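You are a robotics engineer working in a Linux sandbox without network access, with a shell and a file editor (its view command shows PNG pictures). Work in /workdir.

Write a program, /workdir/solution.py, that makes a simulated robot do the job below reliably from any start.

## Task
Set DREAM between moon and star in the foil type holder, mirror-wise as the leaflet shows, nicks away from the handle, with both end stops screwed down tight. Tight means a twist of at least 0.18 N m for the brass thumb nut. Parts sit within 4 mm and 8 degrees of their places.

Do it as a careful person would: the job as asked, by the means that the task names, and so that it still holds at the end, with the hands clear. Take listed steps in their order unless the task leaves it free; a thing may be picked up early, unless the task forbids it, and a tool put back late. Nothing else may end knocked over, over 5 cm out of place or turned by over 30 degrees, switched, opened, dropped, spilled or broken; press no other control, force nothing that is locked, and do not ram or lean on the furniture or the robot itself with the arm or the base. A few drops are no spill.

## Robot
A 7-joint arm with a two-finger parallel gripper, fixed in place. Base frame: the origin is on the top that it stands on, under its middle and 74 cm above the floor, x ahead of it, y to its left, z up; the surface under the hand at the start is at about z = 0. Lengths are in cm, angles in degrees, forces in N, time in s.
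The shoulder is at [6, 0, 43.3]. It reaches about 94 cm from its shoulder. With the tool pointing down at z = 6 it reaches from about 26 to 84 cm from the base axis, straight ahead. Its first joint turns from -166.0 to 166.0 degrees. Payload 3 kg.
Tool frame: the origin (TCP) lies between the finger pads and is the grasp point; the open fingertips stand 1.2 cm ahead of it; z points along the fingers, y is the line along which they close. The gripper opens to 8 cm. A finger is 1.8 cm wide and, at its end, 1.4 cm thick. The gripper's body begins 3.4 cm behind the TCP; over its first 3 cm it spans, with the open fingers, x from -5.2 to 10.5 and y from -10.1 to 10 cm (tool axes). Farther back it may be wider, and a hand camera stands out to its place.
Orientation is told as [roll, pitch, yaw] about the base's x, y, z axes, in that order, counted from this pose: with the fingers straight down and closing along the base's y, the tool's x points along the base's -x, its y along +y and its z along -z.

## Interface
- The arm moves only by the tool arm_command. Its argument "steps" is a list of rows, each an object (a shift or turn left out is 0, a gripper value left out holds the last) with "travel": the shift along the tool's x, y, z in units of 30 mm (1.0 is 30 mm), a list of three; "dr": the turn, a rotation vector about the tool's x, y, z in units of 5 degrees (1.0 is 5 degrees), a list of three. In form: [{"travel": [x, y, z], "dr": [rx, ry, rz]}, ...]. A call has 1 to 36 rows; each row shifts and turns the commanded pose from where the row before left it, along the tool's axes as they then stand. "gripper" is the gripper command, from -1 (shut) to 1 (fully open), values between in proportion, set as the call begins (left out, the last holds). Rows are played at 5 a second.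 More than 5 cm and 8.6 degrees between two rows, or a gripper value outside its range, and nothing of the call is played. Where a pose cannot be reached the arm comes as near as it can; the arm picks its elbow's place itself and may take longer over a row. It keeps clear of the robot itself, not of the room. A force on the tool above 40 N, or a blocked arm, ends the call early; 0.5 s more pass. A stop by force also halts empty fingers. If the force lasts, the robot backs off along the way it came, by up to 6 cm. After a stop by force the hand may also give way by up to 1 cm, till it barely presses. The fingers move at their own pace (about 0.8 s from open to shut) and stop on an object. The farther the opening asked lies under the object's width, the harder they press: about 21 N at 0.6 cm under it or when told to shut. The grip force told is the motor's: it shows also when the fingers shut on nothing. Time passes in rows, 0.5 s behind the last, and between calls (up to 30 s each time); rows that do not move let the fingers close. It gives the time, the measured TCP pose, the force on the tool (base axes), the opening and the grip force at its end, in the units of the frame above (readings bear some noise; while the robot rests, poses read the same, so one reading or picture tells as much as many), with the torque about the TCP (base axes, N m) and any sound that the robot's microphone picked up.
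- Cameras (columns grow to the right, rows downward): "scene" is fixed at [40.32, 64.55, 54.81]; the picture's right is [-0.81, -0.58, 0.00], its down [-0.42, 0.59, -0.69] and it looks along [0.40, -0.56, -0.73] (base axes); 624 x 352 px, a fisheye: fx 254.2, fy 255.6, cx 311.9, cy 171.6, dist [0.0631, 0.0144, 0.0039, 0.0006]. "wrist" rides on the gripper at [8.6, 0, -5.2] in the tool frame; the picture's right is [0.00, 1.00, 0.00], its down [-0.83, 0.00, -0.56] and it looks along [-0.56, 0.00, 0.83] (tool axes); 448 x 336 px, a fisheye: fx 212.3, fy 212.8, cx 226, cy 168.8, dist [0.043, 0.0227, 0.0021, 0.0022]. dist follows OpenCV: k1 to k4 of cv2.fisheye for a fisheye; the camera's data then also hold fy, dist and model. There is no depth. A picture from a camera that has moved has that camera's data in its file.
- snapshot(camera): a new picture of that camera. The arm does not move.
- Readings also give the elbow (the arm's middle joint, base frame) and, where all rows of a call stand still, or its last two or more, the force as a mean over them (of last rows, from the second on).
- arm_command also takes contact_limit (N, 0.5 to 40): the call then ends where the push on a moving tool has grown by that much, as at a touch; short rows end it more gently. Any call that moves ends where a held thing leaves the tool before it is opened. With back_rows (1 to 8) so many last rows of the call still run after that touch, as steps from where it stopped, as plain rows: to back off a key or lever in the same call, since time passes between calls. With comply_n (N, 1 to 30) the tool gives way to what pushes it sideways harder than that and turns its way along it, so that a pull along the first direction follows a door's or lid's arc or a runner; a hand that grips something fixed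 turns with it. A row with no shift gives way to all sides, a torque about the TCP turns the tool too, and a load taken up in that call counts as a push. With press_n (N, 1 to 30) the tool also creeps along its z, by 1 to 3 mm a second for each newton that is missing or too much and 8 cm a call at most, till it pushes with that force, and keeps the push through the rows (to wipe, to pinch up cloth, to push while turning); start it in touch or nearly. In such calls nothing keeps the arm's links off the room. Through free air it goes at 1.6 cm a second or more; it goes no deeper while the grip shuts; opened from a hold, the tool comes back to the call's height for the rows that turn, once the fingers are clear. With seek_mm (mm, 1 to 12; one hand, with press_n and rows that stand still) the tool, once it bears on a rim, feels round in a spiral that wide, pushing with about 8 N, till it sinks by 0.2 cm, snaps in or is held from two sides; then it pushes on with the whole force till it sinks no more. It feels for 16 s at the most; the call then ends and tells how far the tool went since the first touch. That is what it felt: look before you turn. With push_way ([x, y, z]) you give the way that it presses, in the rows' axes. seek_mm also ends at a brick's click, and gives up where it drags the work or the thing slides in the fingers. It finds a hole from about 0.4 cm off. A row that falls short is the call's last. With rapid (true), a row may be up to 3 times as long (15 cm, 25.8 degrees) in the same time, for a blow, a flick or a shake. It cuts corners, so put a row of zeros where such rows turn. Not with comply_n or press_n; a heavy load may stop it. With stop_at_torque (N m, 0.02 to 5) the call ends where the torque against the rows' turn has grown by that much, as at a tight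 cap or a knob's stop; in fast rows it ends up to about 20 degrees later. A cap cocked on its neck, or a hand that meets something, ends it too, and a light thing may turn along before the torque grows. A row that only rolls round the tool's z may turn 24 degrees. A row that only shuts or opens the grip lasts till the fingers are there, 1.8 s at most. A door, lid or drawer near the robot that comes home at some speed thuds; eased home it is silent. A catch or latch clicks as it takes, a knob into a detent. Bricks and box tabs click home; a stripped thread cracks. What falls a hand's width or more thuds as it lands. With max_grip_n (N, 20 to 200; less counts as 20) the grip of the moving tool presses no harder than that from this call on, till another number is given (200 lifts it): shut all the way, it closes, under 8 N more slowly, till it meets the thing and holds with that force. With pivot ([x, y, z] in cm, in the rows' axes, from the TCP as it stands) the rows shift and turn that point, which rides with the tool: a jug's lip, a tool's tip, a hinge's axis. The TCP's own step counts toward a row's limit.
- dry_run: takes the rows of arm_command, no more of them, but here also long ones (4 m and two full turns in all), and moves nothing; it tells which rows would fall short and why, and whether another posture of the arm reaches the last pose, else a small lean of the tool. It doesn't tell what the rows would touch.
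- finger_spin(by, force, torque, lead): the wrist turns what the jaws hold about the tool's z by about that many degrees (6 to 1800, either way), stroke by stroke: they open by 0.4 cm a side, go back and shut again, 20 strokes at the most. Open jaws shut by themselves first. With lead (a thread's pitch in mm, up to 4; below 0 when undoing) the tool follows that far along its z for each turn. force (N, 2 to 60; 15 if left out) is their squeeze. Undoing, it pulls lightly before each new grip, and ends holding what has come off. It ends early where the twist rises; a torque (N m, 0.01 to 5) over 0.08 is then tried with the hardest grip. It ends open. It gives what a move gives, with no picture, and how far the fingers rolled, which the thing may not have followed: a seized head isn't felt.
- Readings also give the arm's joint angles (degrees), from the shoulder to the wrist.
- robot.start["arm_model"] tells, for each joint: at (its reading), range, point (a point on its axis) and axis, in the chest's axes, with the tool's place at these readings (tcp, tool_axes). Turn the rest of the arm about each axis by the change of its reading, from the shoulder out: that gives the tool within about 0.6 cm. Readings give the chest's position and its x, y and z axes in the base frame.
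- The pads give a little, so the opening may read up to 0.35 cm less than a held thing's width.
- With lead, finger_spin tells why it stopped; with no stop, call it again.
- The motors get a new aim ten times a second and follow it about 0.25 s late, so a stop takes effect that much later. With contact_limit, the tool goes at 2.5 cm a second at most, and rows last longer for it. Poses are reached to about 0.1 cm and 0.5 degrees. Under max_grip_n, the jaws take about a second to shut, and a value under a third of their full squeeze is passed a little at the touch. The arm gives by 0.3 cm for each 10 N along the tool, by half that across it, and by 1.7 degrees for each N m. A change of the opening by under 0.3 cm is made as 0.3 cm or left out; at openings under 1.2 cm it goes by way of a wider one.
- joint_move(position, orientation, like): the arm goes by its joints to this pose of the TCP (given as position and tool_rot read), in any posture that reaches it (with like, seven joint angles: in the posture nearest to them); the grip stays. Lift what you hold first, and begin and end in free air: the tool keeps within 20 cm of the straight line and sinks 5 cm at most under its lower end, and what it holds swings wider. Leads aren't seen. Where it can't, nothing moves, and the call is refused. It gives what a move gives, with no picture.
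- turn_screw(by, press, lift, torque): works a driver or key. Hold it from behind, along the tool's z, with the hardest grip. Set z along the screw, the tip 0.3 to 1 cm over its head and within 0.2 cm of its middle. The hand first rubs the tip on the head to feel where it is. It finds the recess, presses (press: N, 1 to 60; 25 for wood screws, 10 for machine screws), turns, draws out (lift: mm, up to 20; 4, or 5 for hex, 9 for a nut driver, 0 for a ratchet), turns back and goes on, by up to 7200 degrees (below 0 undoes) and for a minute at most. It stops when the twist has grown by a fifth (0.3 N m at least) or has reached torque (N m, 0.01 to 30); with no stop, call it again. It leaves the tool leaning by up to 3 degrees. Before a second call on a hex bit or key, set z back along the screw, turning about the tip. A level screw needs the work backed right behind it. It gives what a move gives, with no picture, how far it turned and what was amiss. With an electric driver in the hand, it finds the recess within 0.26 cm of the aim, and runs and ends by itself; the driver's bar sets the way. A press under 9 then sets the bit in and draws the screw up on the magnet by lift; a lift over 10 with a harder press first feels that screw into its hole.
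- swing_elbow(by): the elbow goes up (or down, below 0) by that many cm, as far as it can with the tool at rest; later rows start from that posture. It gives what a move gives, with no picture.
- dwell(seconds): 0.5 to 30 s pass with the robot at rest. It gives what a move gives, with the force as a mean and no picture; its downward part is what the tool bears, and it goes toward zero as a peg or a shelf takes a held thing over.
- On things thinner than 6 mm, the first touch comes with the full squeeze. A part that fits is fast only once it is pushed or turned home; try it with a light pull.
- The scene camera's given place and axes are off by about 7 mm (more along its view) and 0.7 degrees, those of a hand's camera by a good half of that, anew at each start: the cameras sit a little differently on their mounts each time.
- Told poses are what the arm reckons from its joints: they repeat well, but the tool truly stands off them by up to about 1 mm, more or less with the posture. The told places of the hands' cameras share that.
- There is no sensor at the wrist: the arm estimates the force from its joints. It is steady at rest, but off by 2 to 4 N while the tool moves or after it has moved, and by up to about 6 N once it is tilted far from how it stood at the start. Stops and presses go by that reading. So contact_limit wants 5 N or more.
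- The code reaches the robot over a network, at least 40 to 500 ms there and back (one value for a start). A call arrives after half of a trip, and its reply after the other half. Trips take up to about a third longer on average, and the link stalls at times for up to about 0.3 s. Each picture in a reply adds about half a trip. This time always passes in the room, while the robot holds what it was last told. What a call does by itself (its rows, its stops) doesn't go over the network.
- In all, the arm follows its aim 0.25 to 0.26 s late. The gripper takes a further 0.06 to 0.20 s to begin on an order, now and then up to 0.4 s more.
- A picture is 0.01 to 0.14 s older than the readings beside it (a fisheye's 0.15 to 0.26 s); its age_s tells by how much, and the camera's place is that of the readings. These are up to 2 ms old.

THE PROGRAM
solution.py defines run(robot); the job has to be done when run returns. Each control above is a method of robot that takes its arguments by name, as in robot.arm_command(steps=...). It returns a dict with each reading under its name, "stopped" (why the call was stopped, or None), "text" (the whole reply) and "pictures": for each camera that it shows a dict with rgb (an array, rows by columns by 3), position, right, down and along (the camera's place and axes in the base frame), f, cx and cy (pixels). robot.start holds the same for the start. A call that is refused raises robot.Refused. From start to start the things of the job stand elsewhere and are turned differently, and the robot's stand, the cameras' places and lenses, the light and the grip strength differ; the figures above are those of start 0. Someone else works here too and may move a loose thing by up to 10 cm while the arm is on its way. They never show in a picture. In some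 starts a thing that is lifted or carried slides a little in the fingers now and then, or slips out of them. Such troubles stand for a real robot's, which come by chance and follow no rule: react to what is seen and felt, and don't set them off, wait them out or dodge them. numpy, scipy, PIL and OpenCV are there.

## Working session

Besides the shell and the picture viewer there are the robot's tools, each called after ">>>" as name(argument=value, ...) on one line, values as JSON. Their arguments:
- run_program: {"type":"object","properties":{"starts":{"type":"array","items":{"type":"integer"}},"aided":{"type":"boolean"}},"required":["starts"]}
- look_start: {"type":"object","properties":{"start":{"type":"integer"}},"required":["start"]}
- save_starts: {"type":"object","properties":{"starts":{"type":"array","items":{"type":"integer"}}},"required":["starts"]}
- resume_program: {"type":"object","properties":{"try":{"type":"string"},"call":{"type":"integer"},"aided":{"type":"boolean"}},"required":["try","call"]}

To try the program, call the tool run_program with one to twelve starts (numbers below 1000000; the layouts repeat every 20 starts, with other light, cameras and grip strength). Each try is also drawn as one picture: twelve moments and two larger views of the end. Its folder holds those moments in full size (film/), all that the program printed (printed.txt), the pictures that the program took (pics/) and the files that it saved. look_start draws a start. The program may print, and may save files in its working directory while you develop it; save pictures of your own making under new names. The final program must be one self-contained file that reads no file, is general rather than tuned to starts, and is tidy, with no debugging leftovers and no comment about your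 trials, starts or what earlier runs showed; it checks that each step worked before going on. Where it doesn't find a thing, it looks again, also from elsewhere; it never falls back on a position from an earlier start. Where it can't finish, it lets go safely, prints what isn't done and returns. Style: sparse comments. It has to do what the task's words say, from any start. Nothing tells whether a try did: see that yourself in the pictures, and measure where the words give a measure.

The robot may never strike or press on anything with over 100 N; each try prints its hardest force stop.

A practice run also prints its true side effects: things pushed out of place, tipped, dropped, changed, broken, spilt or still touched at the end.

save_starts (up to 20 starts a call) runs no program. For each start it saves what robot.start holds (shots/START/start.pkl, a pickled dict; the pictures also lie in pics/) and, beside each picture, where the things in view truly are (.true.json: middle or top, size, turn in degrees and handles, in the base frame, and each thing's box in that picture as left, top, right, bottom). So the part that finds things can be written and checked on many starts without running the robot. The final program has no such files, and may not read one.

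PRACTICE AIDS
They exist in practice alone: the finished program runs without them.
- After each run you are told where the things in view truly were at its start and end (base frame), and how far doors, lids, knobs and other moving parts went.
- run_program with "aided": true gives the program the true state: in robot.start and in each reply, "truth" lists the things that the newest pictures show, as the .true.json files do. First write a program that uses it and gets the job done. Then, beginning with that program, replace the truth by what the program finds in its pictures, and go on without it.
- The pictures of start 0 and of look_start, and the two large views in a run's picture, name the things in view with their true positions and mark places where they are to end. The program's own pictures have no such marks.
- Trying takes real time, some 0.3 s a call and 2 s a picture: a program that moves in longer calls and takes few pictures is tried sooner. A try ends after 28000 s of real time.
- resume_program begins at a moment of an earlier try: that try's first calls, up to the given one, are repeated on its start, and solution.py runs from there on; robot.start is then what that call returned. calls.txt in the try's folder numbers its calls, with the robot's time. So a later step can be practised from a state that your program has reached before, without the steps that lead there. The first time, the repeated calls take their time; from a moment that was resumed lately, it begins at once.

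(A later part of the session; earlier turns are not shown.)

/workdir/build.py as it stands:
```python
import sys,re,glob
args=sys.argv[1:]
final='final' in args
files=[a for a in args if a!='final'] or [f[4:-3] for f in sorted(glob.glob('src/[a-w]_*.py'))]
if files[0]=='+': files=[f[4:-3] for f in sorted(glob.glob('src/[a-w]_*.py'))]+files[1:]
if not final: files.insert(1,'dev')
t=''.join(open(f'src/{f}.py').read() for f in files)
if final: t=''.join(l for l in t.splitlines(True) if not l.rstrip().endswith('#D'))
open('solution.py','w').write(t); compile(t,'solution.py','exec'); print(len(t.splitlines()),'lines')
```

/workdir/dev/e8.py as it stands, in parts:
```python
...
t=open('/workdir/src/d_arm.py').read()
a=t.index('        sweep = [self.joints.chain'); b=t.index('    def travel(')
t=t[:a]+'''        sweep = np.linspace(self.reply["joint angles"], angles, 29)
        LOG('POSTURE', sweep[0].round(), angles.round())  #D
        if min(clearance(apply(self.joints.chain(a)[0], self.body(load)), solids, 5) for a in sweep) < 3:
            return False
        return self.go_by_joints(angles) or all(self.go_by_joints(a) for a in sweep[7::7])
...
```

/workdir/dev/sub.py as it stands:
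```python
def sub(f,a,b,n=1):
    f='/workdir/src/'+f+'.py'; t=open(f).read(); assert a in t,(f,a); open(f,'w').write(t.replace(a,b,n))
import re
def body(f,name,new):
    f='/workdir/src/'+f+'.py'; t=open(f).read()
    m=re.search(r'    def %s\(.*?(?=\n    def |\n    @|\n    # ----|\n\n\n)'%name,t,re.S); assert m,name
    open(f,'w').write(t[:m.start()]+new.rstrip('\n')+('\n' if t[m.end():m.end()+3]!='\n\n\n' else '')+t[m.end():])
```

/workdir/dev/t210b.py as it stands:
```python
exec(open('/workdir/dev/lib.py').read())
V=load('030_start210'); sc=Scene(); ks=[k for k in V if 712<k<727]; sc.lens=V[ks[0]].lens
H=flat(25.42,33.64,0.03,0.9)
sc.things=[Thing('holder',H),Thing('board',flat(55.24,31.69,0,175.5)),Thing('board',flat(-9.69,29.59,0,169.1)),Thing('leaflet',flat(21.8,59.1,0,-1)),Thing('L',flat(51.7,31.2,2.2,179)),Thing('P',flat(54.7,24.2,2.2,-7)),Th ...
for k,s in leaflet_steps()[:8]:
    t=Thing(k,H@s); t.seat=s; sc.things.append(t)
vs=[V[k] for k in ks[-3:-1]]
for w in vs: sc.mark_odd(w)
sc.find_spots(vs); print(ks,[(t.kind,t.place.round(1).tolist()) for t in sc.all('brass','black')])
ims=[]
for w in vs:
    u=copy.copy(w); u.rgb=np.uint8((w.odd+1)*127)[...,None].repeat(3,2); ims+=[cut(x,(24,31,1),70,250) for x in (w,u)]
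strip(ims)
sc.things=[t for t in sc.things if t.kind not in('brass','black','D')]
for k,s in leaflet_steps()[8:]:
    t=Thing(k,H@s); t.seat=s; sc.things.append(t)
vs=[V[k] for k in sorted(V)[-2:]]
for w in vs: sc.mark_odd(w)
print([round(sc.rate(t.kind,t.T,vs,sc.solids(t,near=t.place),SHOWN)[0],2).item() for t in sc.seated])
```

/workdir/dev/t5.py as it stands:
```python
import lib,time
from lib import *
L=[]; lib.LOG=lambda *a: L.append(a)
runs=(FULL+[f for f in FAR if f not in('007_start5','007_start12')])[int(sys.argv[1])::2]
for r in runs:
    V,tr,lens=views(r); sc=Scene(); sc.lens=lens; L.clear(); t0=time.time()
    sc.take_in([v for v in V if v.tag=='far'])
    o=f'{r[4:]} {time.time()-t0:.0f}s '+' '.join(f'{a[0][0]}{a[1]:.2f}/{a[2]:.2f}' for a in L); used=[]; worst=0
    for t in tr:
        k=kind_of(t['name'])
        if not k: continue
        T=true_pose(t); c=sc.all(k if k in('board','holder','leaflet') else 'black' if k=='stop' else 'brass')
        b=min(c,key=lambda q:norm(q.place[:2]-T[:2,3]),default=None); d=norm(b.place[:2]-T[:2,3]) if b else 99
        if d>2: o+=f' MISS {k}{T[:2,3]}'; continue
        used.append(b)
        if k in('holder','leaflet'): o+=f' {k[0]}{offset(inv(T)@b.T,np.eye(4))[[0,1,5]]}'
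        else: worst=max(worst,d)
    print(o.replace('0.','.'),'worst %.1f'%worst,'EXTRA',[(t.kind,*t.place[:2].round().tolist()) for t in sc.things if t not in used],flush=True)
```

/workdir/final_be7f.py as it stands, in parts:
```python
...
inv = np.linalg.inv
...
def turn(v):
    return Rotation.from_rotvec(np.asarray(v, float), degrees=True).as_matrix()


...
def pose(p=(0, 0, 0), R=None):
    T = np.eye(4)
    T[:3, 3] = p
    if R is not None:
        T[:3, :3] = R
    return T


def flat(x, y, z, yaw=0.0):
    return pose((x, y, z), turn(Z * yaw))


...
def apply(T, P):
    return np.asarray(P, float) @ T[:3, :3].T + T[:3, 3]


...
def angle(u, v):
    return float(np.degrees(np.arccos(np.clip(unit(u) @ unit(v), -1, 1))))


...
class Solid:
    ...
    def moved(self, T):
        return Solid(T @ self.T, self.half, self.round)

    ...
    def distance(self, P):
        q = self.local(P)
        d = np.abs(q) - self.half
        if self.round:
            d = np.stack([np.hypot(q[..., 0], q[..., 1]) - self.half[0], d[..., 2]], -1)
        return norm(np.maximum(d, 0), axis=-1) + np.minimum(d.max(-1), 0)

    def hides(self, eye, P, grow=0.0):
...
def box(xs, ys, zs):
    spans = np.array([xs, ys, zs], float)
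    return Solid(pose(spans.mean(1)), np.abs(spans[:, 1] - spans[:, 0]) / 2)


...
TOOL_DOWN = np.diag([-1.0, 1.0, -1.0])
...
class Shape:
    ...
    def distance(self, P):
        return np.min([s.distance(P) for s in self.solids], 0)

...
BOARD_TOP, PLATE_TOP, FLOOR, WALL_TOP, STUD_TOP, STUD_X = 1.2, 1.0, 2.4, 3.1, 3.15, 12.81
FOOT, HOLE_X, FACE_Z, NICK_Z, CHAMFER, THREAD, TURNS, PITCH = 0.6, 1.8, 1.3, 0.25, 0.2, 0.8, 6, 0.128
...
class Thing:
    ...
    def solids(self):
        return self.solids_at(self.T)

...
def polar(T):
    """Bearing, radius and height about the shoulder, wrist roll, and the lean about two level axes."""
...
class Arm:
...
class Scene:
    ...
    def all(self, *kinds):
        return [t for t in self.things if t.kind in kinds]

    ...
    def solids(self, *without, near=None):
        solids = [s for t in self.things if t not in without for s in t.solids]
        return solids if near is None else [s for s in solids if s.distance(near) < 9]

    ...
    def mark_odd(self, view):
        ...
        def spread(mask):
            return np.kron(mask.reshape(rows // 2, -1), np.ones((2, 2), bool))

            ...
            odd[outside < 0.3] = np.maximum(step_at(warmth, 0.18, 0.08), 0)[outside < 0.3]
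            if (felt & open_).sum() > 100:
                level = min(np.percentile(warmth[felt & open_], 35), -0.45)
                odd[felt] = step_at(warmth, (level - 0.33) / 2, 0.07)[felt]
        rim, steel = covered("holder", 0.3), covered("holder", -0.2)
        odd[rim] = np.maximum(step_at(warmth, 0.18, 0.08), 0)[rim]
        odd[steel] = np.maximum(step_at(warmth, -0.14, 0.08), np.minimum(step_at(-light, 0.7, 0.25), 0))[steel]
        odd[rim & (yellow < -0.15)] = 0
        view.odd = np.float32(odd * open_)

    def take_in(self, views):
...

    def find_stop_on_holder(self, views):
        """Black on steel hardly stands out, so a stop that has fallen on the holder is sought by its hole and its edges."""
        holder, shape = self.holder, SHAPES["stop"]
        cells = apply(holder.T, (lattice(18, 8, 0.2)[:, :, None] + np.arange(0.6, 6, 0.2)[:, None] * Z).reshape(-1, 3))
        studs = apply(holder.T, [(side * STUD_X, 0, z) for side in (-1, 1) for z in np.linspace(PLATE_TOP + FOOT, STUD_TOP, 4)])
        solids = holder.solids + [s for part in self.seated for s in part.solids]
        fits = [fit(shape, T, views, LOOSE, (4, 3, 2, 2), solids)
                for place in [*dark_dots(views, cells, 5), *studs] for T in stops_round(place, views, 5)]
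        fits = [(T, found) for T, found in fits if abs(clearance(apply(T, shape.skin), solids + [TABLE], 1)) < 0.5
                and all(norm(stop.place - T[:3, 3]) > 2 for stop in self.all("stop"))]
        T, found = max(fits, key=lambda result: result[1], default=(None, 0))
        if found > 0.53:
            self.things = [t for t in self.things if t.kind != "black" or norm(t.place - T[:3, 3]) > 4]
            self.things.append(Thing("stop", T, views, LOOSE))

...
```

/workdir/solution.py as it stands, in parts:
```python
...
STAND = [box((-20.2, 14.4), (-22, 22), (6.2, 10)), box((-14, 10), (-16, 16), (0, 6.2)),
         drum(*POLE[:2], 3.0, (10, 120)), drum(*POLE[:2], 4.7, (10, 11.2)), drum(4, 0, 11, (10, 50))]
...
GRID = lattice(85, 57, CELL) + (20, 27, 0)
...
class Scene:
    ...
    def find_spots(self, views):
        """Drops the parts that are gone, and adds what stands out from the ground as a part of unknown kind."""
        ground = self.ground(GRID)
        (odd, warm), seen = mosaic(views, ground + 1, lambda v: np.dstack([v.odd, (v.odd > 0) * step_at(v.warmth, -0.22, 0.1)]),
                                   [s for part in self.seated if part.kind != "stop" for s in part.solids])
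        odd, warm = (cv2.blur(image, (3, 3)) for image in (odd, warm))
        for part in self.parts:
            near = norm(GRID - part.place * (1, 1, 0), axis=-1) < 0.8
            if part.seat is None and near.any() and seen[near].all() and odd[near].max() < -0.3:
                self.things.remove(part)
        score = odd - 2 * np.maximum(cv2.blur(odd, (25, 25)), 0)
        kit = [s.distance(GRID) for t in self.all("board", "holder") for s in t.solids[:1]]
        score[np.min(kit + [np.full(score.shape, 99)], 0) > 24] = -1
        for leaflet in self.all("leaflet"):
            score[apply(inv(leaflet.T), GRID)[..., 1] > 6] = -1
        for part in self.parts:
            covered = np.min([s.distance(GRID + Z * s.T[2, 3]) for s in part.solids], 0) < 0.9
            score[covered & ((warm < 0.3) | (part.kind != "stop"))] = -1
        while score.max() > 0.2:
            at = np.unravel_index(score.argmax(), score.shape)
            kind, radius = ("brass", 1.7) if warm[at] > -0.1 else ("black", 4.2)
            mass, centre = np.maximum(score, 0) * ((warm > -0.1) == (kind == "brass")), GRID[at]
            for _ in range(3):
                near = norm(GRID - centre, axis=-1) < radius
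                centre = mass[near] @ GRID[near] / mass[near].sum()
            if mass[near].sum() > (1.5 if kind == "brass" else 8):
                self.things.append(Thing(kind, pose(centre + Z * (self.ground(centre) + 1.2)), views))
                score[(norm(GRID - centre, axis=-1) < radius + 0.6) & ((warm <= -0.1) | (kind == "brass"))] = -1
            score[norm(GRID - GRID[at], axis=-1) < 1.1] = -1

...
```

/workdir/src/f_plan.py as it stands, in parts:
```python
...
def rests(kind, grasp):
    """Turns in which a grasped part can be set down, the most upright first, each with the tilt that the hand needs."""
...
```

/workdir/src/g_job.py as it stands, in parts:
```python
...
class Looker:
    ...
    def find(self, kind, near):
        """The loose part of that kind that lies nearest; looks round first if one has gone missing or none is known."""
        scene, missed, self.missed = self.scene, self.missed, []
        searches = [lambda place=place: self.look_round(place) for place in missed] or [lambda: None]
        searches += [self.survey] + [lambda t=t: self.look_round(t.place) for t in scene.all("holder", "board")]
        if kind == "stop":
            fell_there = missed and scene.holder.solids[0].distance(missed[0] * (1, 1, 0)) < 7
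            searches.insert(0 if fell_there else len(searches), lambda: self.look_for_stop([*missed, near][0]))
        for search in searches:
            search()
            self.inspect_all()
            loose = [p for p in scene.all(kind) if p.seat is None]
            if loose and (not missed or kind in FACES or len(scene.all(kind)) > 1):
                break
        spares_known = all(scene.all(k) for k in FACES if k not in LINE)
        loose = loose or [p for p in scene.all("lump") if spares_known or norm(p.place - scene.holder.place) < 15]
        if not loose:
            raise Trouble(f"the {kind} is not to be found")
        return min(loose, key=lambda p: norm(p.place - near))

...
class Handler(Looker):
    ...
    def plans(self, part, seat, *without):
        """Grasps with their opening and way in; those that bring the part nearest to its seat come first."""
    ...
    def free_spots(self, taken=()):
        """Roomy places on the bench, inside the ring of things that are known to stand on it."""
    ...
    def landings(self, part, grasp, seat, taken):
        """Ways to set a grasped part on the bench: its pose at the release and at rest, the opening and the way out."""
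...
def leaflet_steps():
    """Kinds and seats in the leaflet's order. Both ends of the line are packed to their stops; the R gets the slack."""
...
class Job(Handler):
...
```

View /workdir/v/a.png

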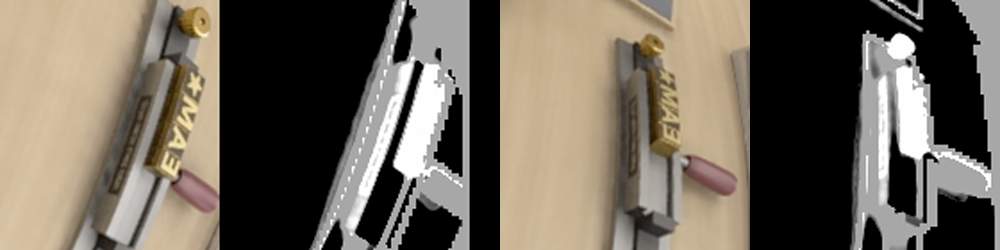

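```bash
cd /workdir/dev && python3 - <<'E'
from sub import *
sub('e_scene','''        view.odd = np.float32(odd * open_)
''','''        # The block's flanks mirror the bench and bear a brass plate.
        for holder, side in itertools.product(self.all("holder"), (-1, 1)):
            if side * apply(inv(holder.T), eye)[1] > 2.5:
                wall = box((-7.75, 7.75), (2.4 * side, 2.5 * side), (PLATE_TOP, WALL_TOP - CHAMFER)).moved(holder.T)
                flank = spread(wall.hides(eye, ends, 0.1))
                odd[flank] = np.minimum(odd[flank], 0)
        view.odd = np.float32(odd * open_)
''')
sub('g_job','''        spares_known = all(''','''        if loose:
            scene.forget_unclear()
        spares_known = all(''')
sub('e_scene','''    def find_stop_on_holder(self, views):''','''    def forget_unclear(self):
        """Drops spots at the holder that no look could make out, such as reflections."""
        unclear = [t for t in self.all("brass", "black", "lump") if self.holder.solids[0].distance(t.place * (1, 1, 0)) < 3]
        self.things = [t for t in self.things if t not in unclear]

    def find_stop_on_holder(self, views):''')
E
python3 t210b.py; sed -n '/def viewpoints/,$p' ../src/f_plan.py
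```

```text
[713, 720, 723, 726] [('brass', [41.8, 9.7, 1.2]), ('brass', [12.0, 0.5, 1.2]), ('brass', [23.0, 30.8, 2.2]), ('brass', [19.7, 30.7, 2.2]), ('brass', [26.3, 30.9, 2.2]), ('brass', [23.2, 45.9, 1.2]), ('brass', [11.9, 3.5, 1.2])]
[0.89, 0.85, 1.47, 1.59, 2.2, 2.4, 2.34, 2.41, 2.26, 2.38, 2.36]
def viewpoints(target, distance, tool, earlier, slope):
    """Tool poses for a look at target, the handiest first; a look from a new side counts for more."""
    options = []
    aims = [(0, -0.05, 1), (0, -0.5, 1), (0.55, -0.2, 1), (-0.55, -0.2, 1)]
    for yaw, lean, aim, far in itertools.product(range(0, 360, 20), (0, 18, 34, 50, -15), aims, (1, 1.4)):
        R = turn(Z * yaw) @ TOOL_DOWN @ turn(Y * lean)
        T = pose(target - R @ apply(MOUNT, unit(np.array(aim)) * distance * far), R)
        if strain(T) < 0.9:
            sight = (T @ MOUNT)[:3, 3] - target
            stale = sum(max(0, 1 - angle(sight, v.eye - target) / 70) for v in earlier)
            cost = effort(tool, T) + strain(T) + abs(angle(sight, Z) - slope) / 25 + 3 * stale + norm(aim[:2]) + 3 * far
            options.append((cost, T))
    return [T for _, T in sorted(options, key=lambda o: o[0])]
```

```bash
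cd /workdir/dev && python3 - <<'E'
from sub import *
sub('e_scene','wall.hides(eye, ends, 0.1)','wall.hides(eye, ends, 0.3)')
sub('e_scene','''        score[np.min(kit + [np.full(score.shape, 99)], 0) > 24] = -1
''','''        score[np.min(kit + [np.full(score.shape, 99)], 0) > 24] = -1
        score[STAND[1].distance(GRID) < 2.8] = -1
''')
E
python3 t210b.py; export OMP_NUM_THREADS=1; (python3 t5.py 0 > o0.txt 2>&1 & python3 t5.py 1 > o1.txt 2>&1; wait); cat o0.txt o1.txt | sed 's/ [0-9]*s .*l[0-9.]*\/[0-9.]*//; s/ [hl]\[[^]]*\]//g' | cut -c1-70 | grep -v "^start[0-9]* worst ... EXTRA \[\]"; cd ..; python3 build.py
```

```text
[713, 720, 723, 726] [('brass', [41.8, 9.7, 1.2]), ('brass', [23.0, 30.8, 2.2]), ('brass', [19.7, 30.7, 2.2]), ('brass', [26.3, 30.9, 2.2]), ('brass', [23.2, 45.9, 1.2])]
[0.89, 0.85, 1.47, 1.59, 2.2, 2.4, 2.34, 2.41, 2.26, 2.38, 2.36]
start3 12s b.73/.79 b.65/.83 b.08/.07 b.73/.94 b.65/.95 b.08/.15 worst
start19 13s b.75/.87 b.73/.85 b.12/.29 b.75/.97 b.73/.96 b.12/.29 wors
start5 12s b.79/.87 b.32/.95 b.08/.10 b.79/.95 b.32/.98 b.08/.10 MISS 
start12 13s b.67/.76 b.59/.86 b.08/.12 b.67/.92 b.59/.93 b.08/.09 wors
start36 12s b.73/.89 b.69/.85 b.08/.05 b.74/.95 b.70/.91 b.08/.35 wors
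start1 12s b.71/.80 b.71/.75 b.09/.09 b.72/.92 b.72/.91 b.09/.15 worst
start10 11s b.72/.85 b.64/.92 b.14/.13 b.71/.94 b.64/.94 b.14/.12 MISS
start13 14s b.79/.88 b.71/.84 b.08/.18 b.79/.95 b.69/.91 b.08/.16 wors
start16 13s b.74/.84 b.70/.79 b.08/.02 b.74/.96 b.71/.91 b.08/.05 MISS
start18 13s b.71/.80 b.70/.87 b.08/.08 b.71/.95 b.70/.92 b.08/.04 wors
start21 13s b.73/.76 b.72/.86 b.11/.12 b.73/.97 b.72/.95 b.10/.14 wors
start29 13s b.69/.87 b.68/.83 b.08/.09 b.69/.97 b.68/.96 b.08/.14 MISS
start34 12s b.69/.77 b.63/.91 b.07/.01 b.69/.92 b.63/.93 b.08/.00 wors
start37 12s b.65/.81 b.65/.76 b.08/.04 b.66/.96 b.65/.97 b.08/.03 wors
start9 12s b.69/.88 b.68/.91 b.14/.17 b.69/.94 b.68/.95 b.13/.24 worst
start11 12s b.74/.77 b.64/.93 b.08/.25 b.75/.93 b.65/.94 b.08/.26 wors
start14 14s b.69/.85 b.64/.84 b.08/.11 b.68/.94 b.63/.93 b.08/.15 wors
start17 12s b.70/.92 b.69/.92 b.08/.03 b.69/.96 b.69/.94 b.08/.07 wors
2237 lines
```

View /workdir/v/a.png

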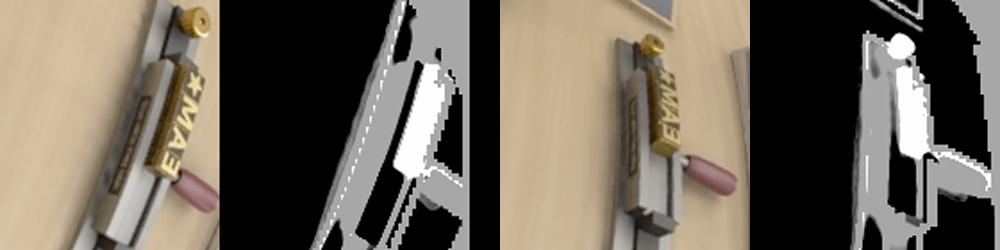

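```bash
cd /workdir && grep -c "MISS" dev/o0.txt dev/o1.txt dev/b0.txt dev/b1.txt | tr '\n' ' '; grep -n "def hides" -A12 src/a_geom.py; grep -n "^def box" -A3 src/a_geom.py
```

```text
dev/o0.txt:3 dev/o1.txt:1 dev/b0.txt:4 dev/b1.txt:1 93:    def hides(self, eye, P, grow=0.0):
94-        o = self.local(eye)
95-        d = self.local(P) - o + 1e-9
96-        half = self.half + grow
97-        a, b = (-half - o) / d, (half - o) / d
98-        near, far = np.minimum(a, b).max(-1), np.maximum(a, b).min(-1)
99-        if self.round:
100-            dd = (d[..., :2] ** 2).sum(-1)
101-            mid = -(d[..., :2] @ o[:2]) / dd
102-            span = np.sqrt(np.maximum(mid ** 2 - (o[:2] @ o[:2] - half[0] ** 2) / dd, 0))
103-            near, far = np.maximum(near, mid - span), np.minimum(far, mid + span)
104-        return (near < far) & (near < 1) & (far > 0)
105-
115:def box(xs, ys, zs):
116-    spans = np.array([xs, ys, zs], float)
117-    return Solid(pose(spans.mean(1)), np.abs(spans[:, 1] - spans[:, 0]) / 2)
118-
```

>>> run_program(starts=[221,223,224,225,228,230,232,234])

```text
start 221: the program ran to its end; ended at 1283 s after 832 calls; force stops 1, the hardest at 40 N; side effects: none; picture: runs/031_start221/film.png
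truly, at the start (base frame, cm): foil type holder middle [18.0, 30.0, 1.7], turned 0.0 degrees; star ornament middle [61.1, 22.9, 1.2], turned 46.0 degrees; brass letter m middle [-15.6, 30.3, 2.4], turned -162.0 degrees; brass letter a middle [41.0, 26.3, 2.4], turned -19.0 degrees; brass letter e middle [-8.9, 32.2, 2.4], turned 21.0 degrees; brass letter r middle [-17.3, 23.0, 2.4], turned 9.0 degrees; brass letter d middle [49.7, 31.3, 2.4], turned -7.0 degrees; moon ornament middle [-10.5, 24.8, 2.4], turned 102.0 degrees; black end stop middle [-18.9, 37.5, 2.5], turned 15.0 degrees; black end stop middle [46.3, 40.0, 2.5], turned -13.0 degrees; brass thumb nut middle [-9.3, 47.6, 1.3], turned -164.0 degrees; brass thumb nut middle [45.3, 47.0, 1.3], turned 169.0 degrees; brass letter l middle [45.9, 32.1, 2.4], turned 170.0 degrees; second type board middle [49.5, 32.1, 0.6], turned -13.0 degrees; brass letter p middle [47.8, 24.8, 2.4], turned -16.0 degrees; foil type leaflet middle [17.1, 59.0, 13.3], turned 1.0 degrees
truly, at the end (base frame, cm): foil type holder middle [18.1, 30.5, 1.7], turned -1.0 degrees; star ornament middle [11.4, 26.7, 3.6], turned -1.0 degrees; brass letter m middle [13.9, 26.7, 3.6], turned -1.0 degrees; brass letter a middle [16.4, 26.7, 3.6], turned -1.0 degrees; brass letter e middle [18.4, 26.6, 3.6], turned -1.0 degrees; brass letter r middle [20.6, 26.6, 3.6], turned -1.0 degrees; brass letter d middle [22.8, 26.6, 3.6], turned -1.0 degrees; moon ornament middle [24.9, 26.5, 3.6], turned -1.0 degrees; black end stop middle [7.0, 26.7, 2.3], turned 179.0 degrees; black end stop middle [29.1, 26.4, 2.3], turned 0.0 degrees; brass thumb nut middle [5.2, 26.8, 2.7], turned -144.0 degrees; brass thumb nut middle [30.8, 26.4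, 2.7], turned -21.0 degrees; brass letter k middle [-3.8, 26.6, 2.4], turned 15.0 degrees; foil type leaflet middle [17.1, 59.0, 13.3], turned 1.0 degrees; brass letter l middle [45.9, 32.1, 2.4], turned 170.0 degrees; first type board middle [-12.5, 32.0, 0.6], turned 15.0 degrees

start 223: the program ran to its end; ended at 1459 s after 897 calls; force stops 2, the hardest at 52 N; side effects: none; picture: runs/031_start223/film.png
truly, at the start (base frame, cm): foil type holder middle [28.0, 30.0, 1.7], turned 0.0 degrees; star ornament middle [44.6, 24.2, 1.2], turned 143.0 degrees; brass letter m middle [-7.6, 30.1, 2.4], turned 177.0 degrees; brass letter a middle [51.4, 23.7, 2.4], turned -6.0 degrees; brass letter e middle [-0.7, 29.4, 2.4], turned 0.0 degrees; brass letter r middle [-11.8, 23.8, 2.4], turned -12.0 degrees; brass letter d middle [61.8, 30.5, 2.4], turned -84.0 degrees; moon ornament middle [-4.8, 23.1, 2.4], turned 81.0 degrees; black end stop middle [-8.1, 38.0, 2.5], turned -6.0 degrees; black end stop middle [50.1, 40.0, 2.5], turned 127.0 degrees; brass thumb nut middle [-12.2, 48.0, 1.0], turned -141.0 degrees; brass thumb nut middle [49.3, 28.4, 2.2], turned 82.0 degrees; brass letter l middle [54.8, 30.4, 2.4], turned -177.0 degrees; foil type leaflet middle [32.1, 58.2, 13.3], turned 3.0 degrees; brass letter p middle [58.4, 23.8, 2.4], turned -3.0 degrees; second type board middle [58.3, 31.3, 0.6], turned 0.0 degrees
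truly, at the end (base frame, cm): foil type holder middle [27.9, 30.2, 1.7], turned 1.0 degrees; star ornament middle [21.4, 26.1, 3.6], turned 1.0 degrees; brass letter m middle [23.9, 26.2, 3.6], turned 1.0 degrees; brass letter a middle [26.3, 26.2, 3.6], turned 1.0 degrees; brass letter e middle [28.5, 26.2, 3.6], turned 1.0 degrees; brass letter r middle [30.6, 26.3, 3.6], turned 1.0 degrees; brass letter d middle [32.7, 26.3, 3.6], turned 1.0 degrees; moon ornament middle [34.8, 26.4, 3.6], turned 1.0 degrees; black end stop middle [16.9, 26.2, 2.3], turned -180.0 degrees; black end stop middle [38.9, 26.3, 2.3], turned 1.0 degrees; brass thumb nut middle [15.2, 26.1, 2.7], turned 176.0 degrees; brass thumb nut middle [40.7, 26.4, 2.7], turned 92.0 degrees; brass letter l middle [54.8, 30.4, 2.4], turned -177.0 degrees; brass letter k middle [2.2, 22.4, 2.4], turned -6.0 degrees; brass letter p middle [58.4, 23.8, 2.4], turned -3.0 degrees; foil type leaflet middle [32.1, 58.2, 13.3], turned 3.0 degrees
Looking again: the stop slipped out of the fingers.
Looking again: the D slipped out of the fingers.

start 224: the program ran to its end; ended at 1472 s after 897 calls; force stops 0; side effects: none; picture: runs/031_start224/film.png
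truly, at the start (base frame, cm): foil type holder middle [18.0, 30.0, 1.7], turned 0.0 degrees; star ornament middle [38.2, 19.6, 1.2], turned 178.0 degrees; brass letter m middle [-15.8, 30.4, 2.4], turned -172.0 degrees; brass letter a middle [43.7, 27.5, 2.4], turned 115.0 degrees; brass letter e middle [-7.8, 33.0, 2.4], turned 59.0 degrees; brass letter r middle [-18.7, 23.4, 2.4], turned -1.0 degrees; brass letter d middle [54.4, 34.1, 2.4], turned -105.0 degrees; moon ornament middle [-11.7, 24.1, 2.4], turned 92.0 degrees; black end stop middle [-19.8, 36.7, 2.5], turned 141.0 degrees; black end stop middle [44.2, 40.0, 2.5], turned 0.0 degrees; brass thumb nut middle [-11.3, 39.0, 2.2], turned 152.0 degrees; brass thumb nut middle [45.2, 47.3, 1.0], turned 9.0 degrees; foil type leaflet middle [13.8, 58.9, 13.3], turned 2.0 degrees; brass letter l middle [45.5, 32.2, 2.4], turned -177.0 degrees; second type board middle [49.0, 33.0, 0.6], turned 0.0 degrees; brass letter k middle [-4.8, 24.7, 2.4], turned 5.0 degrees
truly, at the end (base frame, cm): foil type holder middle [18.2, 30.5, 1.7], turned 0.0 degrees; star ornament middle [11.6, 26.6, 3.6], turned 0.0 degrees; brass letter m middle [14.1, 26.6, 3.6], turned 0.0 degrees; brass letter a middle [16.7, 26.6, 3.6], turned 1.0 degrees; brass letter e middle [18.8, 26.6, 3.6], turned 0.0 degrees; brass letter r middle [20.8, 26.5, 3.6], turned 0.0 degrees; brass letter d middle [23.0, 26.6, 3.6], turned 0.0 degrees; moon ornament middle [25.0, 26.6, 3.6], turned 0.0 degrees; black end stop middle [7.1, 26.5, 2.3], turned 180.0 degrees; black end stop middle [29.2, 26.5, 2.3], turned 1.0 degrees; brass thumb nut middle [5.4, 26.6, 2.7], turned 85.0 degrees; brass thumb nut middle [30.9, 26.5, 2.7], turned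 -133.0 degrees; brass letter k middle [-4.8, 24.7, 2.4], turned 5.0 degrees; foil type leaflet middle [13.8, 58.9, 13.3], turned 2.0 degrees; brass letter l middle [45.5, 32.2, 2.4], turned -177.0 degrees; first type board middle [-12.4, 31.5, 0.6], turned 5.0 degrees
Looking again: the stop slipped out of the fingers.
Looking again: the star slipped out of the fingers.

start 225: the program ran to its end; ended at 789 s after 577 calls; force stops 0; side effects: none; picture: runs/031_start225/film.png
truly, at the start (base frame, cm): foil type holder middle [-1.4, 33.9, 1.7], turned 45.0 degrees; star ornament middle [23.2, 39.1, 1.2], turned -83.0 degrees; brass letter a middle [20.6, 45.7, 2.4], turned 41.0 degrees; brass letter d middle [22.9, 58.0, 2.4], turned -37.0 degrees; black end stop middle [-37.0, 11.3, 2.5], turned 179.0 degrees; black end stop middle [11.6, 57.3, 2.5], turned 47.0 degrees; brass thumb nut middle [-35.4, 24.0, 1.3], turned -130.0 degrees; brass thumb nut middle [2.7, 64.6, 1.0], turned -14.0 degrees; brass letter p middle [25.4, 50.8, 2.4], turned 44.0 degrees; brass letter l middle [18.1, 52.9, 2.4], turned -130.0 degrees; second type board middle [20.0, 56.0, 0.6], turned 47.0 degrees
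truly, at the end (base frame, cm): foil type holder middle [2.3, 38.9, 1.7], turned 10.0 degrees; star ornament middle [23.2, 39.1, 1.2], turned -83.0 degrees; brass letter a middle [20.6, 45.7, 2.4], turned 41.0 degrees; brass letter e middle [-24.5, 14.7, 2.4], turned 55.0 degrees; brass letter d middle [22.9, 58.0, 2.4], turned -37.0 degrees; black end stop middle [-7.9, 33.2, 2.3], turned -170.0 degrees; black end stop middle [13.8, 37.0, 2.3], turned 10.0 degrees; brass thumb nut middle [-6.6, 43.3, 1.3], turned 90.0 degrees; brass thumb nut middle [2.7, 64.6, 1.0], turned -14.0 degrees; foil type leaflet middle [-21.0, 53.7, 13.3], turned 45.0 degrees; brass letter l middle [18.1, 52.9, 2.4], turned -130.0 degrees; second type board middle [20.0, 56.0, 0.6], turned 47.0 degrees; brass letter p middle [25.4, 50.8, 2.4], turned 44.0 degrees; brass letter k middle [-17.1, 12.9, 2.4], turned 49.0 degrees; first type board middle [-27.4, 12.6, 0.6], turned 49.0 degrees
Not done: nut, nut, star, M, A, E, moon, D, R (it did not work).

start 228: the program ran to its end; ended at 1239 s after 756 calls; force stops 0; side effects: none; picture: runs/031_start228/film.png
truly, at the start (base frame, cm): foil type holder middle [33.0, 30.0, 1.7], turned 0.0 degrees; star ornament middle [63.2, 17.3, 1.2], turned -87.0 degrees; brass letter m middle [-3.2, 30.7, 2.4], turned 179.0 degrees; brass letter a middle [57.0, 25.5, 2.4], turned -6.0 degrees; brass letter e middle [2.4, 31.2, 2.4], turned -104.0 degrees; brass letter r middle [-7.1, 24.3, 2.4], turned -10.0 degrees; brass letter d middle [67.5, 32.2, 2.4], turned -84.0 degrees; moon ornament middle [-0.1, 23.8, 2.4], turned 83.0 degrees; black end stop middle [-6.1, 40.1, 2.5], turned 114.0 degrees; black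 end stop middle [59.2, 40.0, 2.5], turned 0.0 degrees; brass thumb nut middle [-2.6, 48.5, 1.0], turned -154.0 degrees; brass thumb nut middle [77.8, 43.7, 1.0], turned -71.0 degrees; brass letter p middle [64.0, 25.5, 2.4], turned -3.0 degrees; brass letter l middle [60.5, 32.2, 2.4], turned -177.0 degrees; second type board middle [64.0, 33.0, 0.6], turned 0.0 degrees
truly, at the end (base frame, cm): foil type holder middle [35.5, 32.7, 1.7], turned 0.0 degrees; star ornament middle [28.8, 28.8, 3.6], turned -1.0 degrees; brass letter m middle [31.4, 28.8, 3.6], turned 0.0 degrees; brass letter a middle [33.9, 28.8, 3.6], turned -1.0 degrees; brass letter e middle [36.1, 28.8, 3.6], turned -1.0 degrees; brass letter r middle [38.0, 28.8, 3.6], turned 0.0 degrees; brass letter d middle [40.2, 28.7, 3.6], turned -1.0 degrees; moon ornament middle [42.3, 28.7, 3.6], turned -1.0 degrees; black end stop middle [24.4, 29.0, 2.3], turned 179.0 degrees; black end stop middle [46.5, 28.6, 2.3], turned 0.0 degrees; brass thumb nut middle [22.7, 28.9, 2.7], turned 169.0 degrees; brass thumb nut middle [48.2, 28.7, 2.7], turned 26.0 degrees; brass letter k middle [6.9, 23.4, 2.4], turned -4.0 degrees; foil type leaflet middle [36.2, 60.0, 13.3], turned 0.0 degrees; first type board middle [0.4, 31.3, 0.6], turned -4.0 degrees; brass letter l middle [60.5, 32.2, 2.4], turned -177.0 degrees

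start 230: the program ran to its end; ended at 1650 s after 917 calls; force stops 4, the hardest at 44 N; side effects: none; picture: runs/031_start230/film.png
truly, at the start (base frame, cm): foil type holder middle [23.0, 30.0, 1.7], turned 0.0 degrees; star ornament middle [47.3, 18.3, 1.2], turned -153.0 degrees; brass letter m middle [-14.9, 29.7, 2.4], turned 163.0 degrees; brass letter a middle [49.1, 22.8, 2.4], turned 71.0 degrees; brass letter d middle [58.7, 30.6, 2.4], turned -88.0 degrees; moon ornament middle [-11.2, 22.2, 2.4], turned 76.0 degrees; black end stop middle [-13.1, 37.3, 2.5], turned -11.0 degrees; black end stop middle [49.8, 37.7, 2.5], turned -149.0 degrees; brass thumb nut middle [-5.5, 49.3, 1.0], turned -142.0 degrees; brass thumb nut middle [55.1, 45.2, 1.3], turned 177.0 degrees; foil type leaflet middle [21.8, 59.1, 13.3], turned -1.0 degrees; brass letter l middle [51.7, 31.2, 2.4], turned 179.0 degrees; second type board middle [55.3, 31.7, 0.6], turned -4.0 degrees; brass letter p middle [54.7, 24.2, 2.4], turned -7.0 degrees
truly, at the end (base frame, cm): foil type holder middle [23.1, 30.7, 1.7], turned 0.0 degrees; star ornament middle [16.6, 26.8, 3.6], turned 0.0 degrees; brass letter m middle [19.1, 26.8, 3.6], turned 0.0 degrees; brass letter a middle [21.6, 26.8, 3.6], turned 0.0 degrees; brass letter e middle [23.7, 26.8, 3.6], turned 1.0 degrees; brass letter r middle [25.9, 26.9, 3.6], turned 0.0 degrees; brass letter d middle [28.0, 26.9, 3.6], turned 0.0 degrees; moon ornament middle [30.0, 26.9, 3.6], turned 0.0 degrees; black end stop middle [12.2, 26.8, 2.3], turned -180.0 degrees; black end stop middle [34.2, 26.9, 2.3], turned 1.0 degrees; brass thumb nut middle [10.4, 26.8, 2.7], turned -165.0 degrees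; brass thumb nut middle [35.9, 26.8, 2.7], turned 131.0 degrees; brass letter l middle [51.7, 31.2, 2.4], turned 179.0 degrees; brass letter p middle [54.7, 24.2, 2.4], turned -7.0 degrees; second type board middle [55.3, 31.7, 0.6], turned -4.0 degrees; foil type leaflet middle [21.8, 59.1, 13.3], turned -1.0 degrees

start 232: the program ran to its end; ended at 1173 s after 811 calls; force stops 0; side effects: none; picture: runs/031_start232/film.png
truly, at the start (base frame, cm): foil type holder middle [33.0, 30.0, 1.7], turned 0.0 degrees; star ornament middle [70.6, 16.2, 1.2], turned 65.0 degrees; brass letter m middle [-2.0, 29.5, 2.4], turned -178.0 degrees; brass letter a middle [57.3, 26.4, 2.4], turned -14.0 degrees; brass letter e middle [5.0, 29.4, 2.4], turned 5.0 degrees; brass letter r middle [-5.6, 22.9, 2.4], turned -7.0 degrees; brass letter d middle [68.6, 31.5, 2.4], turned -92.0 degrees; moon ornament middle [1.4, 22.8, 2.4], turned 86.0 degrees; black end stop middle [-3.7, 36.3, 2.5], turned 138.0 degrees; black end stop middle [59.3, 42.5, 2.5], turned 51.0 degrees; brass thumb nut middle [6.4, 33.6, 2.2], turned 1.0 degrees; brass thumb nut middle [74.9, 41.2, 2.2], turned 170.0 degrees; foil type leaflet middle [28.7, 56.6, 13.3], turned -3.0 degrees; brass letter k middle [8.4, 22.7, 2.4], turned -1.0 degrees; brass letter l middle [61.7, 32.5, 2.4], turned 175.0 degrees
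truly, at the end (base frame, cm): foil type holder middle [35.4, 32.7, 1.7], turned 1.0 degrees; star ornament middle [28.8, 28.7, 3.6], turned 1.0 degrees; brass letter m middle [31.3, 28.7, 3.6], turned 1.0 degrees; brass letter a middle [33.8, 28.7, 3.6], turned 1.0 degrees; brass letter e middle [36.1, 28.8, 3.6], turned 0.0 degrees; brass letter r middle [38.1, 28.9, 3.6], turned 1.0 degrees; brass letter d middle [40.3, 28.8, 3.6], turned 1.0 degrees; moon ornament middle [42.3, 28.9, 3.6], turned 1.0 degrees; black end stop middle [24.4, 28.6, 2.3], turned -179.0 degrees; black end stop middle [46.4, 29.0, 2.3], turned 1.0 degrees; brass thumb nut middle [22.7, 28.6, 2.7], turned -23.0 degrees; brass thumb nut middle [48.2, 29.0, 2.7], turned -101.0 degrees; foil type leaflet middle [28.7, 56.6, 13.3], turned -3.0 degrees; first type board middle [1.5, 30.3, 0.6], turned -1.0 degrees; brass letter l middle [61.7, 32.5, 2.4], turned 175.0 degrees; brass letter p middle [64.2, 25.4, 2.4], turned -11.0 degrees

start 234: the program ran to its end; ended at 1219 s after 848 calls; force stops 0; side effects: none; picture: runs/031_start234/film.png
truly, at the start (base frame, cm): foil type holder middle [27.8, 26.6, 1.7], turned -115.0 degrees; star ornament middle [63.0, 19.6, 2.4], turned 163.0 degrees; brass letter a middle [46.6, 26.2, 2.4], turned 95.0 degrees; brass letter e middle [-8.3, 29.0, 2.4], turned -5.0 degrees; brass letter d middle [58.9, 30.9, 2.4], turned -93.0 degrees; black end stop middle [-13.4, 39.7, 2.5], turned 41.0 degrees; black end stop middle [51.9, 39.8, 2.5], turned -9.0 degrees; brass thumb nut middle [-10.9, 49.8, 1.0], turned -46.0 degrees; brass thumb nut middle [68.2, 28.9, 1.3], turned -98.0 degrees; foil type leaflet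 middle [29.6, 58.6, 13.3], turned -4.0 degrees; ten dollar note middle [25.0, 85.0, 18.0], its own corners [[21.7, 92.8, 18.0], [21.7, 77.2, 18.0], [28.3, 77.2, 18.0], [28.3, 92.8, 18.0]], 100% lying open; banded goose print bed socks middle [11.0, 87.0, 19.8], turned -90.0 degrees; first type board middle [-11.6, 30.4, 0.6], turned -11.0 degrees; brass letter k middle [-6.0, 21.7, 2.4], turned -11.0 degrees
truly, at the end (base frame, cm): foil type holder middle [28.2, 27.1, 1.7], turned -114.0 degrees; star ornament middle [27.4, 34.7, 3.6], turned -114.0 degrees; brass letter m middle [26.3, 32.4, 3.6], turned -114.0 degrees; brass letter a middle [25.3, 30.2, 3.6], turned -114.0 degrees; brass letter e middle [24.4, 28.2, 3.6], turned -114.0 degrees; brass letter r middle [23.6, 26.2, 3.6], turned -115.0 degrees; brass letter d middle [22.7, 24.2, 3.6], turned -114.0 degrees; moon ornament middle [21.8, 22.3, 3.6], turned -114.0 degrees; black end stop middle [29.1, 38.8, 2.3], turned 66.0 degrees; black end stop middle [20.1, 18.5, 2.3], turned -114.0 degrees; brass thumb nut middle [19.5, 17.0, 2.7], turned 109.0 degrees; brass thumb nut middle [29.8, 40.3, 2.7], turned 53.0 degrees; brass letter l middle [52.0, 31.9, 2.4], turned 174.0 degrees; foil type leaflet middle [29.6, 58.6, 13.3], turned -4.0 degrees; brass letter p middle [54.4, 24.8, 2.4], turned -12.0 degrees; brass letter k middle [-6.0, 21.7, 2.4], turned -11.0 degrees
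```

```bash
cd /workdir; dev/ss 031_start225; grep -c doubt runs/031*/log.txt | cut -d: -f2 | tr '\n' ' '; echo; grep "take nut\|set down\|  grip\|  hold \|confirm nut\|TROUBLE" runs/031_start225/log.txt | awk '/take nut/{n++} n>=1 && n<=4' | cut -c1-150
```

```text
031_start225 drag@69 dn stop@147 dn P@213 stop@228 dnx7 P@355 P@367 dnx11
0 0 0 0 0 0 0 1 
232|55 take nut <[-35.36,24.03,1.28] yaw -130.9 up [-0.76,0.65,-0.0]> close [-1.0,-0.0,0.0] lean -27 [-0.0,0.4,0.6] 3.96
234|55   confirm nut 1.56 [-0.01,0.02,-0.02,0.02,0.02,0.29]
236|55   grip 2.49 43.90
237|55   hold 0.72 [-0.37,-0.0,0.37,-0.1,-4.9,-0.21]
242|56 set down <[-6.63,43.49,1.32] yaw 90.0 up [1.0,-0.0,0.0]>
243|56   hold 0.40 [0.18,0.01,-0.1,0.13,-4.34,0.38]
248|57   confirm nut 1.52 [-0.18,-0.53,-0.0,-0.0,0.0,0.1]
250|57 take nut <[-6.52,42.97,1.28] yaw 90.1 up [1.0,0.0,-0.0]> close [-1.0,-0.0,0.0] lean -27 [-0.0,0.71,0.76] 3.96
252|57   confirm nut 1.62 [-0.04,-0.0,-0.03,-0.0,-0.02,-0.19]
254|57   grip 2.49 44.50
255|58   hold 0.36 [-0.06,0.0,0.49,-0.01,17.64,0.03]
258|58 set down <[-6.63,43.49,1.32] yaw 90.0 up [1.0,-0.0,0.0]>
259|59   hold 0.53 [-0.03,0.03,0.05,0.21,-3.15,0.52]
264|59   confirm nut 1.55 [0.1,-0.21,-0.0,-0.0,-0.0,0.3]
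266|59 take nut <[-6.53,43.28,1.28] yaw 90.3 up [1.0,0.01,0.0]> close [-1.0,-0.0,0.0] lean -27 [-0.0,0.71,0.76] 3.96
268|60   confirm nut 1.61 [-0.02,0.01,-0.03,-0.0,-0.02,-2.21]
270|60   grip 2.44 44.20
271|60   hold 0.40 [-0.64,-0.0,0.92,-0.03,25.46,-0.04]
274|61 set down <[-6.63,43.49,1.32] yaw 90.0 up [1.0,-0.0,0.0]>
275|61   hold 0.49 [-0.04,0.02,0.07,0.02,-1.18,0.08]
280|61   confirm nut 1.51 [-0.0,0.41,-0.0,-0.0,-0.0,-0.53]
282|61 take nut <[-6.55,43.93,1.28] yaw 89.5 up [1.0,-0.01,0.0]> close [-1.0,-0.0,0.0] lean -27 [-0.0,0.71,0.76] 3.96
284|62   confirm nut 1.59 [-0.04,-0.01,-0.04,-0.0,-0.01,0.58]
286|62   grip 2.44 43.80
287|62   hold 0.38 [0.29,0.0,0.09,-0.04,3.09,-0.02]
290|63 set down <[-6.63,43.49,1.32] yaw 90.0 up [1.0,-0.0,0.0]>
291|63   hold 0.52 [-0.35,0.02,-0.07,0.17,-7.39,0.46]
296|63   confirm nut 1.48 [0.32,-0.04,-0.0,-0.0,-0.0,-0.82]
```

```bash
cd /workdir; grep "set down\|drag" runs/026_start145/log.txt | head -3 | cut -c1-130; grep "drag" runs/031_start225/log.txt | cut -c1-130; sed -n '/^def rests/,/^def viewpoints/p' src/f_plan.py; cat > dev/t225.py <<'E'
exec(open('/workdir/dev/lib.py').read())
log=open('/workdir/runs/031_start225/log.txt').read()
h=Job.__new__(Job); h.scene=sc=Scene(); h.arm=a=Arm.__new__(Arm); a.opening=2.5
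for k,p,y in re.findall(r'thing (\w+) <(\[.*?\]) yaw (\S+)',log):
    if k!='stop' and not(k=='nut' and eval(p)[0]<-20): sc.things.append(Thing(k,flat(*eval(p),float(y))))
p,y=re.findall(r'  holder .* <(\[.*?\]) yaw (\S+)',log)[-1]; sc.holder.T=H=flat(*eval(p),float(y))
for k,s in leaflet_steps()[:2]:
    t=Thing(k,H@s); t.seat=s; sc.things.append(t)
seat=leaflet_steps()[2][1]
nut=Thing('nut',pose((-6.52,42.97,1.28),turn(Z*90)@turn(X*90))); sc.things.append(nut); h.held=None
a.T=a.aim=flat(-6,43,8,90)@pose(R=TOOL_DOWN)
g=next(h.plans(nut,seat))[0]; print(g.closing,g.lean,g.T[:3,3],g.gains); h.held=nut
print([s for s in h.free_spots()])
print([(r[2,2].round(1).item(),angle((rel@g.T)[:3,2],-Z).round().item()) for r,rel in rests('nut',g)])
for T,l,o,w in itertools.islice(h.landings(nut,g,seat,()),4): print(T[:3,3],l[2,2].round(1),polar(T@g.T).round())
E
python3 dev/t225.py
```

```text
66|39 drag <[1.27,31.27,0.0] yaw 45.1 up [-0.0,-0.0,1.0]> <[0.2,36.57,0.0] yaw 15.1 up [-0.0,-0.0,1.0]>
84|42 drag <[-0.24,35.85,0.07] yaw 24.6 up [0.0,-0.0,1.0]> <[-1.48,38.58,0.08] yaw 24.6 up [0.0,-0.0,1.0]>
198|58 set down <[14.36,32.37,1.34] yaw -160.0 up [0.0,0.0,1.0]>
69|39 drag <[1.37,31.15,0.0] yaw 45.1 up [-0.0,-0.0,1.0]> <[3.48,35.4,0.0] yaw 5.1 up [-0.0,-0.0,1.0]>
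def rests(kind, grasp):
    """Turns in which a grasped part can be set down, the most upright first, each with the tilt that the hand needs."""
    downs = [turn(grasp.closing * a) @ grasp.down for a in ((0,) if grasp.skew else (0, 90, -90))]
    downs = [d for d in downs if angle(d, grasp.T[:3, 2]) < 66 and not (kind == "stop" and max(d[0], d[2]) > 0.5)]
    for down in sorted(downs, key=lambda d: round(d[2], 2)):
        rest = np.array([np.cross(down, grasp.closing), grasp.closing, -down])
        for tip in (0, 4, -4, 8, -8, 12, -12, 16, -16):
            T = resting(kind, 0, 0, turn(Y * tip) @ rest, 0.04)
            if hand_room(T @ grasp.T, grasp.width, [TABLE]) > 0.15:
                yield rest, T
                break


def viewpoints(target, distance, tool, earlier, slope):
[-1.  0.  0.] -27 [0.   0.71 0.76] True
[array([-6.63, 43.49, -0.  ]), array([-18.76,  31.29,  -0.  ]), array([ 0.26, 50.74, -0.  ])]Traceback (most recent call last):
  File "/workdir/dev/t225.py", line 14, in <module>
    print([(r[2,2].round(1).item(),angle((rel@g.T)[:3,2],-Z).round().item()) for r,rel in rests('nut',g)])
                                   ^^^^^^^^^^^^^^^^^^^^^^^^^^^^^^^
AttributeError: 'float' object has no attribute 'round'
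```

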